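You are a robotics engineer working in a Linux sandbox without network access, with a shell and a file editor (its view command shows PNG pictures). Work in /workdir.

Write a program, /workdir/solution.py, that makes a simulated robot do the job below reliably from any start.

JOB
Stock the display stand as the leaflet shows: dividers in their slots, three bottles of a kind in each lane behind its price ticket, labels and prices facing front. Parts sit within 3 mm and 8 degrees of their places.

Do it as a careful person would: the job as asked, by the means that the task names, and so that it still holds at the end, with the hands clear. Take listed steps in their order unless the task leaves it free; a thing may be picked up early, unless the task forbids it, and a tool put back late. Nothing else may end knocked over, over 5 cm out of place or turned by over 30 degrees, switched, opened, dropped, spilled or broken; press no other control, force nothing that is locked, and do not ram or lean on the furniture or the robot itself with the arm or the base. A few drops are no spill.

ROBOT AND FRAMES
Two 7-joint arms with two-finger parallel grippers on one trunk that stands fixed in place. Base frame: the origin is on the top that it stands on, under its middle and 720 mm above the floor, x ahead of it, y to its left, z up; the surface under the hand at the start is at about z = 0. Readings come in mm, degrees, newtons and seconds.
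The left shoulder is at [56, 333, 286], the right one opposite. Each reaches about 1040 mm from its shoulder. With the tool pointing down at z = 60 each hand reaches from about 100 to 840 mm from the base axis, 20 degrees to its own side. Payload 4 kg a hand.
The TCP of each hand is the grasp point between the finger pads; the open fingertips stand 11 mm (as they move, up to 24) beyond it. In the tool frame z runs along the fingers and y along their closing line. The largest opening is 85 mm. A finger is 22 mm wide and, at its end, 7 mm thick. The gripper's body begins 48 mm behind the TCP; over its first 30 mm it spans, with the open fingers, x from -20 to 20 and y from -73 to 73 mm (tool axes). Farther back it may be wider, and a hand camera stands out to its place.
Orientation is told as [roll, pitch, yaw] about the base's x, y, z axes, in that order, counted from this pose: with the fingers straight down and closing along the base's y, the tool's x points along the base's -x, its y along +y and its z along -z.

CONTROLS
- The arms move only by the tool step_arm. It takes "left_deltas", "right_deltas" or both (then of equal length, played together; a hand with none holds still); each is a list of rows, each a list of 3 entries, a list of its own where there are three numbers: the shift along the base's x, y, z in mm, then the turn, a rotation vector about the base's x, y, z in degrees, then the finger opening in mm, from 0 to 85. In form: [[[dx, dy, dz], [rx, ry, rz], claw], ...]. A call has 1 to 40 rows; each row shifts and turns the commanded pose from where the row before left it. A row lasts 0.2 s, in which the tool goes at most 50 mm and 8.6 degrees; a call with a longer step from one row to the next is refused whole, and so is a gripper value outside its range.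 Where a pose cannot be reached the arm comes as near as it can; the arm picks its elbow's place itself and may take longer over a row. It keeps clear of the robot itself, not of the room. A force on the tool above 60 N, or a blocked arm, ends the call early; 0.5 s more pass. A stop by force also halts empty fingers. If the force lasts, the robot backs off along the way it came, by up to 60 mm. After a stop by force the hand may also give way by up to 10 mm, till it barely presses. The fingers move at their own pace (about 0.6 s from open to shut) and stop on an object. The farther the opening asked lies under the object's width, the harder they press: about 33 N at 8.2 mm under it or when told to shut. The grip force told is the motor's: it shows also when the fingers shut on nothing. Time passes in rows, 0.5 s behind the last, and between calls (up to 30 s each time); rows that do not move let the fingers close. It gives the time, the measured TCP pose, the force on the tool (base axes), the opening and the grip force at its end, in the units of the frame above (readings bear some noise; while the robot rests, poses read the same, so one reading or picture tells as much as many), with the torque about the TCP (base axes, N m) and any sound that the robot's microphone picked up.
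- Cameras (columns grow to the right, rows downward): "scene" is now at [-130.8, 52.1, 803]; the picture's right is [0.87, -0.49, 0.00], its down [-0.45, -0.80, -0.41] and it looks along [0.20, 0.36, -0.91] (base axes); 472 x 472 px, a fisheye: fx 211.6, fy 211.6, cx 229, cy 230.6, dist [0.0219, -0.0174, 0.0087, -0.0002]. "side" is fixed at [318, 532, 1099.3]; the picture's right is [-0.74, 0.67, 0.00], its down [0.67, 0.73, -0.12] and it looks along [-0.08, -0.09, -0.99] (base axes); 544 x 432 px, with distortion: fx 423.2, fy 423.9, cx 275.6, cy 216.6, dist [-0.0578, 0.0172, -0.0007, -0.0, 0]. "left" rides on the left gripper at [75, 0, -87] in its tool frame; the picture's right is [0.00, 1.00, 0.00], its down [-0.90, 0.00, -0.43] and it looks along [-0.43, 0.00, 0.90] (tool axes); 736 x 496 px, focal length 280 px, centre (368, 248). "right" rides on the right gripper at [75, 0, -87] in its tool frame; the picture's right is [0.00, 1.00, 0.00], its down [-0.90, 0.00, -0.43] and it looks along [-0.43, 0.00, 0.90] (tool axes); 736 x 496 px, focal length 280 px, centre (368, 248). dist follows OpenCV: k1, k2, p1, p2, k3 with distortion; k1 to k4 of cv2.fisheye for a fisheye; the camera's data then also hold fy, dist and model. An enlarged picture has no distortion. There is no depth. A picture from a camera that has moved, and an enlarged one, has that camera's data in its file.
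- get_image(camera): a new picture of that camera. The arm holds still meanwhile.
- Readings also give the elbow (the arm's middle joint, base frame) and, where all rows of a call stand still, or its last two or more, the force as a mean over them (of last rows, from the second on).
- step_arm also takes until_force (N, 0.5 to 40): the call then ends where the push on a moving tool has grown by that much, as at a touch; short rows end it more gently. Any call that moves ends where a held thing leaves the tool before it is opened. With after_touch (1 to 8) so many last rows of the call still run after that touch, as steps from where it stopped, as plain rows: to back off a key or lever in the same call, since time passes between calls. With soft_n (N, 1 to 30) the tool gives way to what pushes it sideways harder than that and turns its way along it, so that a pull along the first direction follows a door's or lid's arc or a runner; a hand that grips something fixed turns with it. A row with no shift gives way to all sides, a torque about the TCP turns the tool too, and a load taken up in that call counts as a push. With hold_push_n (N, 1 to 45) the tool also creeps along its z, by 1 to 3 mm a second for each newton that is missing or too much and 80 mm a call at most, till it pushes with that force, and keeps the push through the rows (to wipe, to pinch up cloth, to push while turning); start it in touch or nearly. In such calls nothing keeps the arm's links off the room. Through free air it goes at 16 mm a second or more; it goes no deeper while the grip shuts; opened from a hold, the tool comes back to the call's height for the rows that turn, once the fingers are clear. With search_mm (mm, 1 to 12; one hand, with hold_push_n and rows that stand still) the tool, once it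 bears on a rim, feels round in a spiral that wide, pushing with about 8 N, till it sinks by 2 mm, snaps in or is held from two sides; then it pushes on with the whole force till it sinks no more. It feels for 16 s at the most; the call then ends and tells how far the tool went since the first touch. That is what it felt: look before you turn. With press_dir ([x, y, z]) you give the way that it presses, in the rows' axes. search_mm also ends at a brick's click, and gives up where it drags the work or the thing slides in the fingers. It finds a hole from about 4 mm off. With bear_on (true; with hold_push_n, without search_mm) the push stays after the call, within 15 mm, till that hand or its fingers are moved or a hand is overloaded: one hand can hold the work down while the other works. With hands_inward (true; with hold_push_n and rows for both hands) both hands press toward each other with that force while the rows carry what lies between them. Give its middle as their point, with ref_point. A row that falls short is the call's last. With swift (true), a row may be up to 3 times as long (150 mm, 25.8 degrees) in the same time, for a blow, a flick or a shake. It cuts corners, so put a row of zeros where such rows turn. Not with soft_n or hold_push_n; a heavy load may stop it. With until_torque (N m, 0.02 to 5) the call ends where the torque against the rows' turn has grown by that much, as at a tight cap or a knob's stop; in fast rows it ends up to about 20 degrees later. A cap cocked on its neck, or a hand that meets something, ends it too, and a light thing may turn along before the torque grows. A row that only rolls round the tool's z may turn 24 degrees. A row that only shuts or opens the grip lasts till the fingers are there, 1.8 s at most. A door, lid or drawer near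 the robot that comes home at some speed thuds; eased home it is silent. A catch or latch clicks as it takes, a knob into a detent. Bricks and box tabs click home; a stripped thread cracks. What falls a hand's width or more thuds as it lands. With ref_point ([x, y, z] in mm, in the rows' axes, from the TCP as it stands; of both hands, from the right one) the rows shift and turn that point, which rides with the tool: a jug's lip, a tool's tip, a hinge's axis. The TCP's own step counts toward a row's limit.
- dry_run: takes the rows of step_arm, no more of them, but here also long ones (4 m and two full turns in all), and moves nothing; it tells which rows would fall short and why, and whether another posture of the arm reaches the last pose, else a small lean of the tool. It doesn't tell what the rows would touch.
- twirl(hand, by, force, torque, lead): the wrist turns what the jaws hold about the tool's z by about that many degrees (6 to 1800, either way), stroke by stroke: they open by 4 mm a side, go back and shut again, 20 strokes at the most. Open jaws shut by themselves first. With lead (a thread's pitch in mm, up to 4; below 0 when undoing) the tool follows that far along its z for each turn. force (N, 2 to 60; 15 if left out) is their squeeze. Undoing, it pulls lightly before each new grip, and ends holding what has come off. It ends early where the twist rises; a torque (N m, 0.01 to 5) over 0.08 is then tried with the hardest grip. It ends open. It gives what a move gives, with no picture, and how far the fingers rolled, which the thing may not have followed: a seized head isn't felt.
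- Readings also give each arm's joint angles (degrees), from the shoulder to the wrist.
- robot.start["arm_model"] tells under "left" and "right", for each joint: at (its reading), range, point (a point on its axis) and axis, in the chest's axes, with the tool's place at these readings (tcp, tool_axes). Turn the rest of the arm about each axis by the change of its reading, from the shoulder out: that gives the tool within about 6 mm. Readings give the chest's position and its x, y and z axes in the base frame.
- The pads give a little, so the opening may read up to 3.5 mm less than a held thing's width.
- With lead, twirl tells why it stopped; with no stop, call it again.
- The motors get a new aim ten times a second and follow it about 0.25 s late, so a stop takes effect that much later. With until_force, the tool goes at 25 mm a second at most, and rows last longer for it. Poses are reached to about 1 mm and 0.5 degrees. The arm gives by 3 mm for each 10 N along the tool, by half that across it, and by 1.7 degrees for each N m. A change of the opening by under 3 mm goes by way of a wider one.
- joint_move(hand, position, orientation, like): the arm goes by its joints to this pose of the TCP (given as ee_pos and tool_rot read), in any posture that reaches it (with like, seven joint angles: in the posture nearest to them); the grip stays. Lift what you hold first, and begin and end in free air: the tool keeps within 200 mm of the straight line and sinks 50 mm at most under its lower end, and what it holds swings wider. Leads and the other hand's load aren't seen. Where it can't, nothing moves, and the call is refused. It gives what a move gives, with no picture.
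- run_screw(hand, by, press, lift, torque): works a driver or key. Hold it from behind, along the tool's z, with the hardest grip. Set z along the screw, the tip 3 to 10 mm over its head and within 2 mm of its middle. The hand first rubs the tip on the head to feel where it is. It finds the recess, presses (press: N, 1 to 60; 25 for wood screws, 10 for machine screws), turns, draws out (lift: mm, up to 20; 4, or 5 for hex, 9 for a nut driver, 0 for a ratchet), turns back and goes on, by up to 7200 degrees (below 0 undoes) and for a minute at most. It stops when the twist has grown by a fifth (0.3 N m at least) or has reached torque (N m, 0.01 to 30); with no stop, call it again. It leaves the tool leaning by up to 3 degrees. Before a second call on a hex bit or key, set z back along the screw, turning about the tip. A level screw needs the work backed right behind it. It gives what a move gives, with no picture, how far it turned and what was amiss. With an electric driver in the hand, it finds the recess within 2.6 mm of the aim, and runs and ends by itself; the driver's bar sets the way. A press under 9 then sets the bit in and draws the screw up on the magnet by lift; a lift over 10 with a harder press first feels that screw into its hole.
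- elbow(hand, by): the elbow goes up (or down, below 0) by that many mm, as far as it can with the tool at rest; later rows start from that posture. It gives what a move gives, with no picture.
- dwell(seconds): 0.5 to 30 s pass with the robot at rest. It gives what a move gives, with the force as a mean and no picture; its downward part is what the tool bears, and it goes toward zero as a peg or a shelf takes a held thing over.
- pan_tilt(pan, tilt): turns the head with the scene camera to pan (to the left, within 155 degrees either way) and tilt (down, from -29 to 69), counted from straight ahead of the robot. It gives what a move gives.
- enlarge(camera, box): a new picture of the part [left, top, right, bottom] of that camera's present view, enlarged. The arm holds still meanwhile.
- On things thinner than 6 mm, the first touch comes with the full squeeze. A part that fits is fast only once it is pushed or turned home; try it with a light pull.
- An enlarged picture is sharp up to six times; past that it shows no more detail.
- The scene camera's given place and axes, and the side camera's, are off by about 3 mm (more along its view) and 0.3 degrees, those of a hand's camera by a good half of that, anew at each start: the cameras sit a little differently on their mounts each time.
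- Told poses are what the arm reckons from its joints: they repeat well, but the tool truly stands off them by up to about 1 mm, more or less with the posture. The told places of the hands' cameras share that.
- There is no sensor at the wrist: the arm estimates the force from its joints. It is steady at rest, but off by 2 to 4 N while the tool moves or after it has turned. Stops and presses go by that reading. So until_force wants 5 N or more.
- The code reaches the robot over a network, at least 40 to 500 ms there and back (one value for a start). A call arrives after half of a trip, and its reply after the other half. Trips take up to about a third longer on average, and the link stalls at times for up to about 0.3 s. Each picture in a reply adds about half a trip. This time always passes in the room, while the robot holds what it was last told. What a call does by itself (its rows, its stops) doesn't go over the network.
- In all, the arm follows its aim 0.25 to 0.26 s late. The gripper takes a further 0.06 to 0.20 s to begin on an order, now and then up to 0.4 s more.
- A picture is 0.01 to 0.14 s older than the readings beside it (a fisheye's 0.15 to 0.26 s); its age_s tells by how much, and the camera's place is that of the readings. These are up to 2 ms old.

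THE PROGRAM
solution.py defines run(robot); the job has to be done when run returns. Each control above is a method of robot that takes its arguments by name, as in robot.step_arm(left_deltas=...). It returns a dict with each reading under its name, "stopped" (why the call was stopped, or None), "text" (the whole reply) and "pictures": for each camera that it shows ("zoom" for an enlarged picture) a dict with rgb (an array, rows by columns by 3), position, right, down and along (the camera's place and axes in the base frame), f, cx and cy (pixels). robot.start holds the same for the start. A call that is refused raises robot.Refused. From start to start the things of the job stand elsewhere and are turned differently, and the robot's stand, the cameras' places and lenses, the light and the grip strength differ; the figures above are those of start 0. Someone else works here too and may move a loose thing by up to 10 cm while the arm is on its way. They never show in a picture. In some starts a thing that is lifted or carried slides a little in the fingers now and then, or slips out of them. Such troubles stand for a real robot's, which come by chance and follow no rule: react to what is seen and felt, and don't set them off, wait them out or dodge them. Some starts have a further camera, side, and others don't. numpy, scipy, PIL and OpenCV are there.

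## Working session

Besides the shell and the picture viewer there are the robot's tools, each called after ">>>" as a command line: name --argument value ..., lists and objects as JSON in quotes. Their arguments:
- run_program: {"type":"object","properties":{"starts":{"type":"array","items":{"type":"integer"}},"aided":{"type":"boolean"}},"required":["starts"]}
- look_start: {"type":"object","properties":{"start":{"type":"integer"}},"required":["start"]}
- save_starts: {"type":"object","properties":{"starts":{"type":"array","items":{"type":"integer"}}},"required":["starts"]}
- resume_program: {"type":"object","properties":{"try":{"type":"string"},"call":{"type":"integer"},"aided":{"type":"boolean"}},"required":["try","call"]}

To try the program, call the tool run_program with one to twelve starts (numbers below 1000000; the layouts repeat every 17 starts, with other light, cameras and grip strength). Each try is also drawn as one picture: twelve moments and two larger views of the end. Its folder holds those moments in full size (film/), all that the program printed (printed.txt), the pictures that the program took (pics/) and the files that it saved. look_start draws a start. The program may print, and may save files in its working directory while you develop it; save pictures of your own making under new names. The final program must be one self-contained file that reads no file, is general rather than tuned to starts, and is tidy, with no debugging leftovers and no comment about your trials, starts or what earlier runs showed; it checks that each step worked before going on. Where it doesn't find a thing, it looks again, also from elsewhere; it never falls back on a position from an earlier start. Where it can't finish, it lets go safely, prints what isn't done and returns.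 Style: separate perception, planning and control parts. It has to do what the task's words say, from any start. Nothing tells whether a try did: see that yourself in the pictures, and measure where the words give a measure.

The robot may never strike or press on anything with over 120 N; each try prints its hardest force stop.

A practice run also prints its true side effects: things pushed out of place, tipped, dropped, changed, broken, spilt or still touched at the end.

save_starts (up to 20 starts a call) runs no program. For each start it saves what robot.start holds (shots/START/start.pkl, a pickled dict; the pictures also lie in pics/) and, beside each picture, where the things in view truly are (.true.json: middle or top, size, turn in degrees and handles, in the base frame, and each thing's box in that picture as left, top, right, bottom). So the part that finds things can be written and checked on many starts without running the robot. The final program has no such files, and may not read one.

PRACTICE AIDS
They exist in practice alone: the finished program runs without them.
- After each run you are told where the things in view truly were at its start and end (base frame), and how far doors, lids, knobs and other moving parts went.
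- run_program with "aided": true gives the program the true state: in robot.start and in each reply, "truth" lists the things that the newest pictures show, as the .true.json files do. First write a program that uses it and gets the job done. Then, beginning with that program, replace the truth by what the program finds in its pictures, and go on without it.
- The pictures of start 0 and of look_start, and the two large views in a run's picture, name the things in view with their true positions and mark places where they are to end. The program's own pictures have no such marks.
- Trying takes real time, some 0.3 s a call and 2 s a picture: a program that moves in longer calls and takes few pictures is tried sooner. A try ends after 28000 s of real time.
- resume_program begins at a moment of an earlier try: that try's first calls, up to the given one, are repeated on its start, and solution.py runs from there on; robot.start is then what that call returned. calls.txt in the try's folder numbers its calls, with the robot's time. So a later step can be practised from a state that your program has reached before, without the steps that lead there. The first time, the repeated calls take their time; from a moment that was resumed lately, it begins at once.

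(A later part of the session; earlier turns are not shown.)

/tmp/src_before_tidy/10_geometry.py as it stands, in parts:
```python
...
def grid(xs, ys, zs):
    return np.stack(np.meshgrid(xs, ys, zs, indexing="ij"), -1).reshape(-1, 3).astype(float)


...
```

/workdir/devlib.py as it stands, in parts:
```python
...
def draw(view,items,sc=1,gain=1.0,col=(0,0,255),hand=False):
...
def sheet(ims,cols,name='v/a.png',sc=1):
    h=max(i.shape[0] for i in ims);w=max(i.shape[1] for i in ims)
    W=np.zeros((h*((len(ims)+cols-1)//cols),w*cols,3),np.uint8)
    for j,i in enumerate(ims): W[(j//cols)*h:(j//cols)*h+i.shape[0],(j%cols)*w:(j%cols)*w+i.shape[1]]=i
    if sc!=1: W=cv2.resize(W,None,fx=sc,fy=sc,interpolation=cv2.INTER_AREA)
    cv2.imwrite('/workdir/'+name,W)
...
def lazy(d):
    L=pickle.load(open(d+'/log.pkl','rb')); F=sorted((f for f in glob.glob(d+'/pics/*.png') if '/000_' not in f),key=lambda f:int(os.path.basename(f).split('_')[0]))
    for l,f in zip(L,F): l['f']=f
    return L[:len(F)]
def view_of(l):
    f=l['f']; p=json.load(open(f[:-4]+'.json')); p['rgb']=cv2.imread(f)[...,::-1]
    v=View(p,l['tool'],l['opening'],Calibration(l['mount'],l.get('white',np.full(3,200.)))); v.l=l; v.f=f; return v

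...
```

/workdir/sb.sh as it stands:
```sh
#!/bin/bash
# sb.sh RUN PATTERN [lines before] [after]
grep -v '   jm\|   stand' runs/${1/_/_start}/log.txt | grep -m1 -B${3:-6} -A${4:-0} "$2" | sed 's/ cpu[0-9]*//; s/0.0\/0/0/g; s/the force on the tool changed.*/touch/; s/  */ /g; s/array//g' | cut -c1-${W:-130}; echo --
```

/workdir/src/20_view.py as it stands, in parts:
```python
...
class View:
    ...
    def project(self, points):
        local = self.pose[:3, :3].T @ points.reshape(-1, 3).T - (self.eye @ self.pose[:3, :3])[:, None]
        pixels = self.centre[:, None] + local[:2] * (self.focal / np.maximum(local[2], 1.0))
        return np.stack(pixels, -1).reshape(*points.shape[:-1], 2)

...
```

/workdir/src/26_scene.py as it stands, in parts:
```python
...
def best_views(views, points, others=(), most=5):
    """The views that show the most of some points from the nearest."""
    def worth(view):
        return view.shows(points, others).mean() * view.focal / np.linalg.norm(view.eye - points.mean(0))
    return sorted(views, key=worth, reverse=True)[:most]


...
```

```bash
cd /workdir && ./sb.sh 030_328 'did not get hold' 7 0 | cut -c1-170; python3 - <<'E'
from devlib import *
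ims=[]
for d,c in (('328',(186,-11,1)),('329',(328,-36,6)),('330',(296,302,27)),('332',(301,-136,2))):
    L=lazy('runs/030_start'+d)[-24:]; V=[view_of(l) for l in L]; c=np.array(c,float)
    for v in best_views(V,c+grid((-20,20),(-20,20),[0]),most=2):
        c0=(v.project(c)+.5)*2; s=2*100*v.focal/np.linalg.norm(v.eye-c)
        ims.append(cv2.resize(cv2.getRectSubPix(draw(v,[],2),(int(2*s),int(2*s)),tuple(map(float,c0))),(380,380),interpolation=cv2.INTER_CUBIC))
sheet(ims,4)
E
```

```text
== [354 662s] lutein ticket 5
 can_take True left lutein ticket [188. -8. 1.] g57 w60/78 lean90 regrasp twist 12.6
 measure True lutein ticket 1 [-0.4 0.7 0. ] sup 0.97 terr [-0.9 0.4 0.1] yaw -180 tilt 90/90
 measure True lutein ticket 2 [ 1.2 -1.2 0. ] sup 0.90 terr [ 0.3 -0.8 0.1] yaw 180 tilt 90/90
 can_take True left lutein ticket [189. -9. 1.] g57 w60/78 lean90 regrasp twist 9.2
 measure True lutein ticket 3 [0.1 0.1 0. ] sup 0.94 terr [ 0.4 -0.8 0.1] yaw 180 tilt 90/90
 ! 370 ['stopped in row 1 (left hand): the held thing left the tool; the commanded pose is now the measured one']
Setback: the left hand did not get hold of the lutein ticket
--
```

View /workdir/v/a.png

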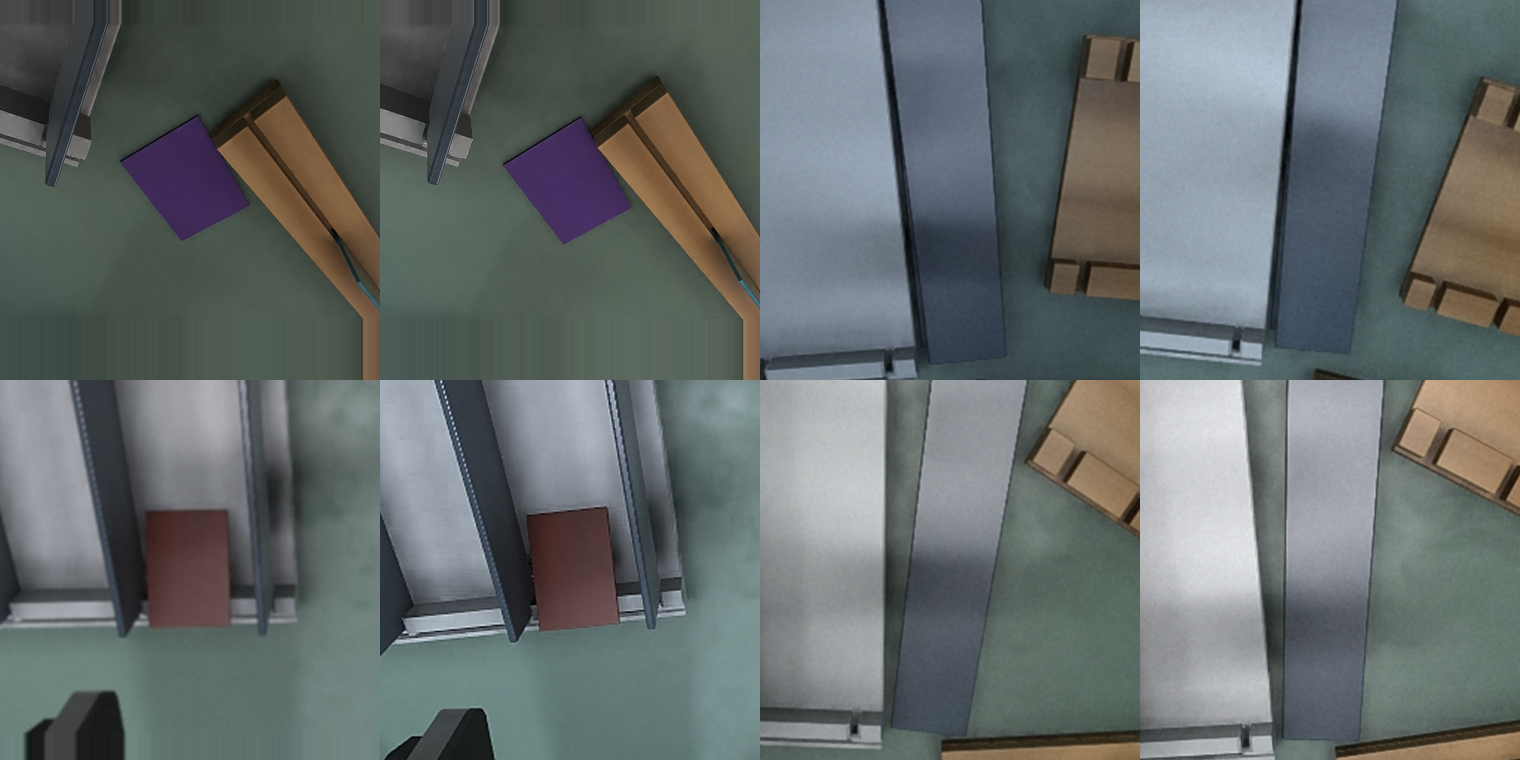

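```bash
cd /workdir && wc -l src/*.py && ls runs | tail -20
```

```text
    16 src/00_head.py
    79 src/10_geometry.py
   163 src/12_solids.py
    22 src/14_gripper.py
   157 src/16_parts.py
   257 src/20_view.py
    53 src/22_label.py
   113 src/24_spot.py
   631 src/26_scene.py
    96 src/30_kinematics.py
   155 src/32_grasps.py
   196 src/34_planner.py
   125 src/40_control.py
   280 src/42_hands.py
   218 src/50_job.py
  2561 total
027_start214
027_start217
027_start237
028_start237
029_start300
029_start301
029_start303
029_start306
029_start307
029_start310
029_start311
029_start315
030_start320
030_start321
030_start324
030_start326
030_start328
030_start329
030_start330
030_start332
```

```bash
cd /workdir && cat src/00_head.py src/10_geometry.py src/12_solids.py src/14_gripper.py src/16_parts.py
```

```text
"""Stocks the supplement display stand: dividers, price tickets, then the bottles row by row.

Lengths are in mm and angles in degrees. Poses are 4 x 4 matrices in the robot's base frame.
The file has five parts: geometry, perception, planning, control and the job itself.
"""
import collections
import copy
import functools
import itertools
from dataclasses import dataclass

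import cv2
import numpy as np
from scipy import ndimage, optimize
from scipy.spatial.transform import Rotation

# ======================================================================================
# Geometry: poses and the shapes of the things
# ======================================================================================

X, Y, Z = np.eye(3)
TOOL_DOWN = np.diag([-1.0, 1.0, -1.0, 1.0])


def shift(x=0.0, y=0.0, z=0.0):
    pose = np.eye(4)
    pose[:3, 3] = x, y, z
    return pose


def turn(rotation_vector):
    pose = np.eye(4)
    pose[:3, :3] = cv2.Rodrigues(np.radians(np.asarray(rotation_vector, float)))[0]
    return pose


def upright(x, y, z, yaw):
    return shift(x, y, z) @ turn(Z * yaw)


def inverse(pose):
    return np.linalg.inv(pose)


def moved(pose, points):
    return np.asarray(points, float) @ pose[:3, :3].T + pose[:3, 3]


def moved_by_each(poses, points):
    return points @ poses[:, :3, :3].transpose(0, 2, 1) + poses[:, None, :3, 3]


def raised(pose, height):
    return shift(z=max(0.0, height - pose[2, 3])) @ pose


def turn_between(first, second):
    """Rotation vector, in base axes, that takes the first pose's axes to the second's."""
    return Rotation.from_matrix(second[:3, :3] @ first[:3, :3].T).as_rotvec(degrees=True)


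def gap(first, second):
    return float(np.linalg.norm(first[:3, 3] - second[:3, 3]))


def unit(vectors):
    return vectors / (np.linalg.norm(vectors, axis=-1, keepdims=True) + 1e-12)


def dot(first, second):
    return np.einsum("...i,...i", first, second)


def heading(vector):
    return np.degrees(np.arctan2(vector[..., 1], vector[..., 0]))


def angle_between(first, second):
    return np.degrees(np.arccos(np.clip(dot(unit(first), unit(second)), -1, 1)))


def angle_about(axis, first, second):
    """Signed angle from the first vector to the second, seen along a unit axis."""
    along = dot(first, second) - dot(first, axis) * dot(second, axis)
    return np.degrees(np.arctan2(dot(np.cross(first, second), axis), along))


def grid(xs, ys, zs):
    return np.stack(np.meshgrid(xs, ys, zs, indexing="ij"), -1).reshape(-1, 3).astype(float)


def wrapped(angle, period=360):
    return (angle + period / 2) % period - period / 2


class Prism:
    """A convex solid: an anticlockwise outline in the xy plane of a pose, drawn out along its z."""

    def __init__(self, outline, low, high, pose=np.eye(4)):
        self.outline, self.low, self.high, self.pose = np.array(outline, float), low, high, pose
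        sides = np.roll(self.outline, -1, axis=0) - self.outline
        normals = unit(np.column_stack([sides[:, 1], -sides[:, 0], np.zeros(len(sides))]))
        self.normals = np.vstack([normals, Z, -Z]) @ pose[:3, :3].T
        self.offsets = np.r_[dot(normals[:, :2], self.outline), high, -low] + self.normals @ pose[:3, 3]
        self.ends = [moved(pose, np.column_stack([self.outline, np.full(len(sides), z)])) for z in (low, high)]
        self.corners = np.vstack(self.ends)
        self.middle = self.corners.mean(0)
        self.radius = np.linalg.norm(self.corners - self.middle, axis=1).max()

    def at(self, pose):
        return Prism(self.outline, self.low, self.high, pose @ self.pose)

    def distance(self, points):
        """A lower bound of the distance to the solid; below 0 inside it."""
        return (points @ self.normals.T - self.offsets).max(-1)

    def hides(self, eye, points, margin=0.0):
        """Whether the solid, grown by a margin, stands between the eye and each point."""
        room = self.offsets + margin - self.normals @ eye
        rate = (points - eye) @ self.normals.T + 1e-9
        enter = np.where(rate < 0, room / rate, 0).max(-1)
        leave = np.where(rate > 0, room / rate, 1).min(-1)
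        return np.maximum(enter, 0) < np.minimum(leave, 1)

    def outline_points(self):
        return np.vstack([self.ends[0] + share * (self.ends[1] - self.ends[0]) for share in np.linspace(0, 1, 12)])

    def edge_points(self, spacing):
        """Points along all edges, and the edges' directions there."""
        lines = list(zip(*self.ends))
        for end in self.ends:
            lines += zip(end, np.roll(end, -1, axis=0))
        return points_along(lines, spacing)


def points_along(lines, spacing):
    points, directions = [], []
    for start, stop in np.asarray(lines, float):
        count = int(np.linalg.norm(stop - start) / spacing + 1.37)
        points.append(start + np.outer((np.arange(count) + 0.5) / count, stop - start))
        directions.append(np.tile(unit(stop - start), (count, 1)))
    return np.vstack(points), np.vstack(directions)


def block(xs, ys, zs):
    return Prism([(xs[0], ys[0]), (xs[1], ys[0]), (xs[1], ys[1]), (xs[0], ys[1])], *zs)


def cylinder(radius, low, high, sides=20):
    angles = np.linspace(0, 2 * np.pi, sides, endpoint=False)
    return Prism(radius * np.column_stack([np.cos(angles), np.sin(angles)]), low, high)


def along_x(outline_yz, xs):
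    return Prism(outline_yz, *xs, turn(unit(X + Y + Z) * 120))


def along_y(outline_xz, ys):
    return Prism(outline_xz, -ys[1], -ys[0], turn(X * 90))


def bevelled(start, stop, low, high, bevel, at_start=True, at_stop=True):
    """The outline of a rectangle whose upper corners are cut off by a bevel (width, depth)."""
    width, depth = bevel
    last = [(stop, high - depth), (stop - width, high)] if at_stop else [(stop, high)]
    first = [(start + width, high), (start, high - depth)] if at_start else [(start, high)]
    return [(start, low), (stop, low)] + last + first


def hidden(solids, eye, points, margin=0.0):
    """Whether any of the solids stands between the eye and each point."""
    result, rays = np.zeros(len(points), bool), unit(points - eye)
    for solid in solids:
        towards = solid.middle - eye
        near = towards @ towards - (rays @ towards) ** 2 < (solid.radius + 3) ** 2
        if near.any():
            result[near] |= solid.hides(eye, points[near], margin)
    return result


class Shape:
    """A rigid thing made of prisms, with the edges that a camera can see of it."""

    def __init__(self, solids, spacing=3.0, lowest_edge=-np.inf):
        self.solids = solids
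        self.corners = np.vstack([solid.corners for solid in solids])
        edges = []
        for solid in solids:
            points, directions = solid.edge_points(spacing)
            free = points[:, 2] > lowest_edge
            for other in solids:
                free &= (other is solid) | (other.distance(points) > 0.2)
            edges.append(np.hstack([points, directions])[free])
        self._edges = np.vstack(edges)

    def edges(self, eye):
        """Rows of point and direction for the edges in sight of an eye, all in the thing's frame."""
        return self._edges[~hidden(self.solids, eye, self._edges[:, :3], -0.03)]

    def at(self, pose):
        return [solid.at(pose) for solid in self.solids]

    def skin(self):
        """Points all over the thing."""
        return np.vstack([self.corners] + [solid.edge_points(15)[0] for solid in self.solids])

    def core(self):
        """Points well inside the thing."""
        return self._within_box(grid(np.linspace(0.2, 0.8, 9), (0.2, 0.8), (0.2, 0.5, 0.8)))

    def extent(self):
        """Points all through the box round the thing."""
        return self._within_box(grid(np.linspace(0, 1, 7), np.linspace(0, 1, 4), (0.2, 1)))

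    def _within_box(self, shares):
        return self.corners.min(0) + np.ptp(self.corners, axis=0) * shares


class BottleShape(Shape):
    """A round bottle: its edges are rings, and outlines that depend on where the eye is."""

    def __init__(self, radius, label, shoulder, cap_radius, cap):
        self.radius, self.label, self.cap_radius, self.cap, self.height = radius, label, cap_radius, cap, cap[1]
        super().__init__([cylinder(radius, 0, shoulder), cylinder(cap_radius, shoulder, self.height)], spacing=200)
        angles = np.linspace(0, 2 * np.pi, 90, endpoint=False)
        outward = np.column_stack([np.cos(angles), np.sin(angles), 0 * angles])
        rings = [(cap_radius, self.height), (radius, label[0]), (radius, label[1])]
        self._edges = np.vstack([np.hstack([r * outward + z * Z, np.cross(Z, outward)]) for r, z in rings])

    def edges(self, eye):
        edges, lines = [super().edges(eye)], []
        for radius, heights in ((self.radius, self.label), (self.cap_radius, self.cap)):
            if np.hypot(*eye[:2]) > radius + 3:
                aside = np.degrees(np.arccos(radius / np.hypot(*eye[:2])))
                ends = [(radius, 0, z) for z in heights]
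                lines += [moved(turn(Z * (heading(eye) + angle)), ends) for angle in (-aside, aside)]
        if lines:
            edges.append(np.hstack(points_along(lines, 1.5)))
        return np.vstack(edges)


class PlateShape(Shape):
    """A thin plate standing in its xz plane. Its edges are rounded, so only its outline is sharp."""

    def __init__(self, length, thickness, height, rounding):
        self.length, self.thickness, self.height = length, thickness, height
        outline = bevelled(-thickness / 2, thickness / 2, 0, height, (rounding, rounding))
        super().__init__([along_x(outline, (-length / 2, length / 2))], spacing=1.0)

    def edges(self, eye):
        edges = super().edges(eye)
        return edges[self.solids[0].distance(edges[:, :3] + 0.2 * unit(edges[:, :3] - eye)) > 0]


TABLE = block((-2000, 2000), (-2000, 2000), (-50, 0))
MAST = block((-150, 35), (-40, 40), (0, 900))
CAMERA = np.array([75.0, 0.0, -87.0])
WIDE_OPEN = 85.0


def fingertip(opening):
    """How far the fingertips stand beyond the TCP: the fingers swing forward as they shut."""
    return np.sqrt(57.5**2 - (opening / 2 - 5.7) ** 2) - 33.1


def gripper_solids(opening):
    """The palm, finger links and fingers in the tool frame."""
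    half, tip = opening / 2, fingertip(opening)
    knuckle = -63.5 - 24 * opening / 85
    finger = [(half, tip), (half, tip - 38), (half + 16, tip - 38), (half + 13, tip - 14), (half + 7.5, tip)]
    links = np.float32([(half + 3, tip - 38), (half + 16, tip - 38), (half + 31, tip - 48), (half + 2, tip - 48),
                        (8, -75), (62 + opening / 14, knuckle + 3), (62 + opening / 14, knuckle - 6), (30, -92)])
    side = [along_x(finger, (-11, 11)), along_x(cv2.convexHull(links)[:, 0], (-18, 18))]
    return [block((-31, 31), (-42, 42), (-92, -64))] + side + [solid.at(turn(Z * 180)) for solid in side]


# The stand's frame: x to the right and y to the back as a customer sees it, z up from the table.
# A part's frame has its origin under its middle, and the stand's axes once it is in its place.
STAND_FLOOR = 14.0
STAND_MIDDLE = 3.5
SLOTS = (-102.0, -34.0, 34.0, 102.0)
LANES = (-68.0, 0.0, 68.0)
CHANNEL = -95.95
HOLDER_FLOOR = 8.0


def stand_shape():
    def between(centres, half_gap, top):
        xs = [-116] + [x + side * half_gap for x in centres for side in (-1, 1)] + [116]
        return [bevelled(a, b, STAND_FLOOR, top, (1.5, 1.5), a > -116, b < 116) for a, b in zip(xs[::2], xs[1::2])]

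    across = (-116, 116)
    solids = [block(across, (-101.5, 101.5), (0, STAND_FLOOR)), block(across, (98.7, 101.5), (STAND_FLOOR, 74)),
              along_x(bevelled(-101.5, -97.5, STAND_FLOOR, 23.2, (1.5, 1.5), at_start=False), across),
              along_x(bevelled(-94.4, -91.7, STAND_FLOOR, 23.2, (1.25, 1.5), at_stop=False), across)]
    solids += [along_y(outline, ys) for outline in between(SLOTS, 2.4, 32.2) for ys in ((-91.7, -82.8), (89.4, 98.7))]
    solids += [along_y(outline, (-97.5, -94.4)) for outline in between(LANES, 30.75, 23.2)]
    return Shape(solids, spacing=2.0, lowest_edge=0.5)


STAND = stand_shape()
DIVIDER = PlateShape(189.0, 4.0, 44.0, 0.6)
TICKET = PlateShape(60.0, 2.2, 42.0, 0.3)

# A paint is a list of the colours that a surface shows in light and in shade, as shares of white.
WHITE = tuple((light * (1 - cool), light, light * (1 + cool)) for light in (1.0, 1.25) for cool in (-0.04, 0, 0.05))
PALE = tuple((light * (1 - cool), light, light * (1 + cool)) for light in (0.6, 0.8, 1.1) for cool in (0, 0.06))
ORANGE = ((0.85, 0.53, 0.28), (0.98, 0.74, 0.58), (0.5, 0.35, 0.17))
SLATE = ((0.12, 0.13, 0.13), (0.2, 0.22, 0.24), (0.33, 0.37, 0.43))
YELLOW = ((0.5, 0.5, 0.12), (1.0, 0.98, 0.25), (0.55, 0.5, 0.03), (0.95, 0.9, 0.04))
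RED = ((0.3, 0.17, 0.12), (0.58, 0.3, 0.23))
PURPLE = ((0.23, 0.16, 0.26), (0.45, 0.3, 0.58))
TEAL = ((0.17, 0.26, 0.25), (0.17, 0.35, 0.36), (0.2, 0.55, 0.58))
WOOD = ((0.63, 0.5, 0.37), (0.42, 0.32, 0.23))
SILVER = ((0.4, 0.45, 0.44), (0.8, 0.82, 0.82))
FLOOR_LIGHTNESS = 0.9


@dataclass(eq=False)
class Product:
    """A kind of bottle. The print on its label is a list of patches: from and to in degrees round
    the bottle from its front, from and to in height, and how much lighter than the label's ground."""
    name: str
    bottle: BottleShape
    pitch: float
    ticket_paint: tuple
    cap_paint: tuple
    label_paint: tuple
    print: list


IRON = Product("iron", BottleShape(26.0, (3.2, 77.0), 83, 23.0, (90, 113.0)), 53.7, RED, WHITE, RED, [
    (-27.5, 27.5, 49.5, 71.8, 1), (-16, 16, 54, 64, 0.7), (-27, 27, 37.3, 44.5, 0.55), (-45, 45, 26, 33.3, 0.5),
    (-27.5, 27.5, 18, 22, 0.25), (-32, 32, 6.8, 11.7, 0.45), (-63.5, -56, 0, 80, 0.4), (56, 63.5, 0, 80, 0.4),
    (-176, -69, 18, 46.5, 0.08), (84, 176, 7, 46.5, 0.08), (-177, -117.5, 6.5, 16.5, 1), (-174, -121, 9.5, 13.7, 0.7),
    (133.5, 178.5, 6.5, 27.5, 1), (137, 175, 11, 25.8, 0.65)])
LUTEIN = Product("lutein", BottleShape(25.5, (5.6, 68.1), 74, 20.6, (84, 101.0)), 52.7, PURPLE, ORANGE, SILVER, [
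    (-29, 30, 53.3, 63, -0.75), (-42, 42, 43.3, 49.5, -0.35), (-39, 40, 36.4, 38.7, -0.8), (-32, 33, 33.2, 35.2, -0.8),
    (-25, 26, 30, 31.7, -0.8), (-18, 19, 26.8, 28.3, -0.8), (-11, 12, 23.7, 25, -0.8), (-24, 24, 16, 19.8, -0.2),
    (-27, 28, 8.8, 13, -0.45), (-176, -138, 30.5, 58.5, -0.13), (-133, -74, 31, 58.5, -0.15),
    (85, 127, 21, 58.5, -0.13), (134, 176, 42, 58.5, -0.13), (-177, -118, 20.5, 28.5, 0.2),
    (-174, -120, 22.7, 26.6, -0.35), (133.5, 178.5, 20.5, 40.3, 0.25), (137, 175, 25, 38.7, -0.45)])
FISH_OIL = Product("fish oil", BottleShape(27.3, (9.1, 58.7), 66, 19.7, (80, 94.0)), 56.6, TEAL, WHITE, TEAL, [
    (-39, 39, 47, 53, 0.45), (-40, 40, 35.5, 42, 0.5), (-25, 28, 20.3, 24, 0.25),
    *[(middle - 8.5, middle + 8.5, 26.7, 31.3, 0.7) for middle in (-41, -20.5, 0, 20.5, 41)],
    (-176, -72, 22, 53.5, -0.06), (85, 176, 16, 53.5, -0.06), (-25, 26, 12, 16, -0.1),
    (-176.5, -118, 14, 20.5, 1), (-174, -120, 15.3, 19.3, 0.65),
    (133.5, 178.5, 14, 34.7, 1), (137, 175, 18.6, 33, 0.45)])
PRODUCTS = (IRON, LUTEIN, FISH_OIL)


@dataclass(eq=False)
class Part:
    """A divider, ticket or bottle, or the place of one. clarity tells how well its label or print was read."""
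    shape: Shape
    product: Product
    pose: np.ndarray
    clarity: float = 0.0

    @property
    def is_bottle(self):
        return isinstance(self.shape, BottleShape)

    @property
    def name(self):
        return f"{self.product.name} {'bottle' if self.is_bottle else 'ticket'}" if self.product else "divider"

    @property
    def middle(self):
        return moved(self.pose, Z * self.shape.height / 2)

    @property
    def solids(self):
        return self.shape.at(self.pose)

    @property
    def tilt(self):
        return angle_between(self.pose[:3, 2], Z)

    @property
    def stands(self):
        return self.tilt < 2.5

    @property
    def twins(self):
        """The upright poses in which the part looks the same."""
        return [self.pose, self.pose @ turn(Z * 180)] if self.shape is DIVIDER else [self.pose]

    def at(self, pose):
        return Part(self.shape, self.product, pose, self.clarity)

    def flipped(self, axis):
        """The part's pose after half a turn about one of its axes through its middle."""
        return self.pose @ shift(z=self.shape.height / 2) @ turn(axis * 180) @ shift(z=-self.shape.height / 2)

    def is_like(self, other):
        return self.shape is other.shape and self.product is other.product

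    def overlaps(self, other, may_touch=False):
        """Whether the part's core reaches into another part or, of two plates, comes close to it."""
        points = moved(inverse(other.pose) @ self.pose, self.shape.core)
        distances = np.min([solid.distance(points) for solid in other.shape.solids], axis=0)
        if self.is_bottle or other.is_bottle:
            return distances.min() < (-4 if may_touch else 0)
        return np.mean(distances < 5) > (0.4 if may_touch else 0)

    def miss(self, place):
        """How many mm and degrees the part is off a place."""
        angle = min(np.linalg.norm(turn_between(self.pose, pose)) for pose in place.twins)
        return np.linalg.norm(self.middle - place.middle), angle


def lying(shape, up=Y):
    """The pose of a part that lies on the table over the origin, with the side toward one of its directions up."""
    if isinstance(shape, BottleShape):
        return shift(z=shape.radius) @ turn(X * 90) @ upright(0, 0, -shape.height / 2, 90 - heading(up))
    return shift(z=shape.thickness / 2) @ turn(X * np.copysign(90, up[1])) @ shift(z=-shape.height / 2)


def on_edge(plate, roll):
    """The pose of a plate that stands on the table over the origin, rolled in its plane by right angles."""
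    return shift(z=(plate.length if roll % 180 else plate.height) / 2) @ turn(Y * roll) @ shift(z=-plate.height / 2)


def leaflet_places(products):
    """The parts' places in the stand's frame, in the leaflet's order, for the lanes' products."""
    lanes = list(zip(LANES, products))
    return ([Part(DIVIDER, None, upright(x, STAND_MIDDLE, STAND_FLOOR, 90)) for x in SLOTS]
            + [Part(TICKET, product, shift(x, CHANNEL, STAND_FLOOR)) for x, product in lanes]
            + [Part(product.bottle, product, shift(x, STAND_MIDDLE + row * product.pitch, STAND_FLOOR))
               for row in (1, 0, -1) for x, product in lanes])
```

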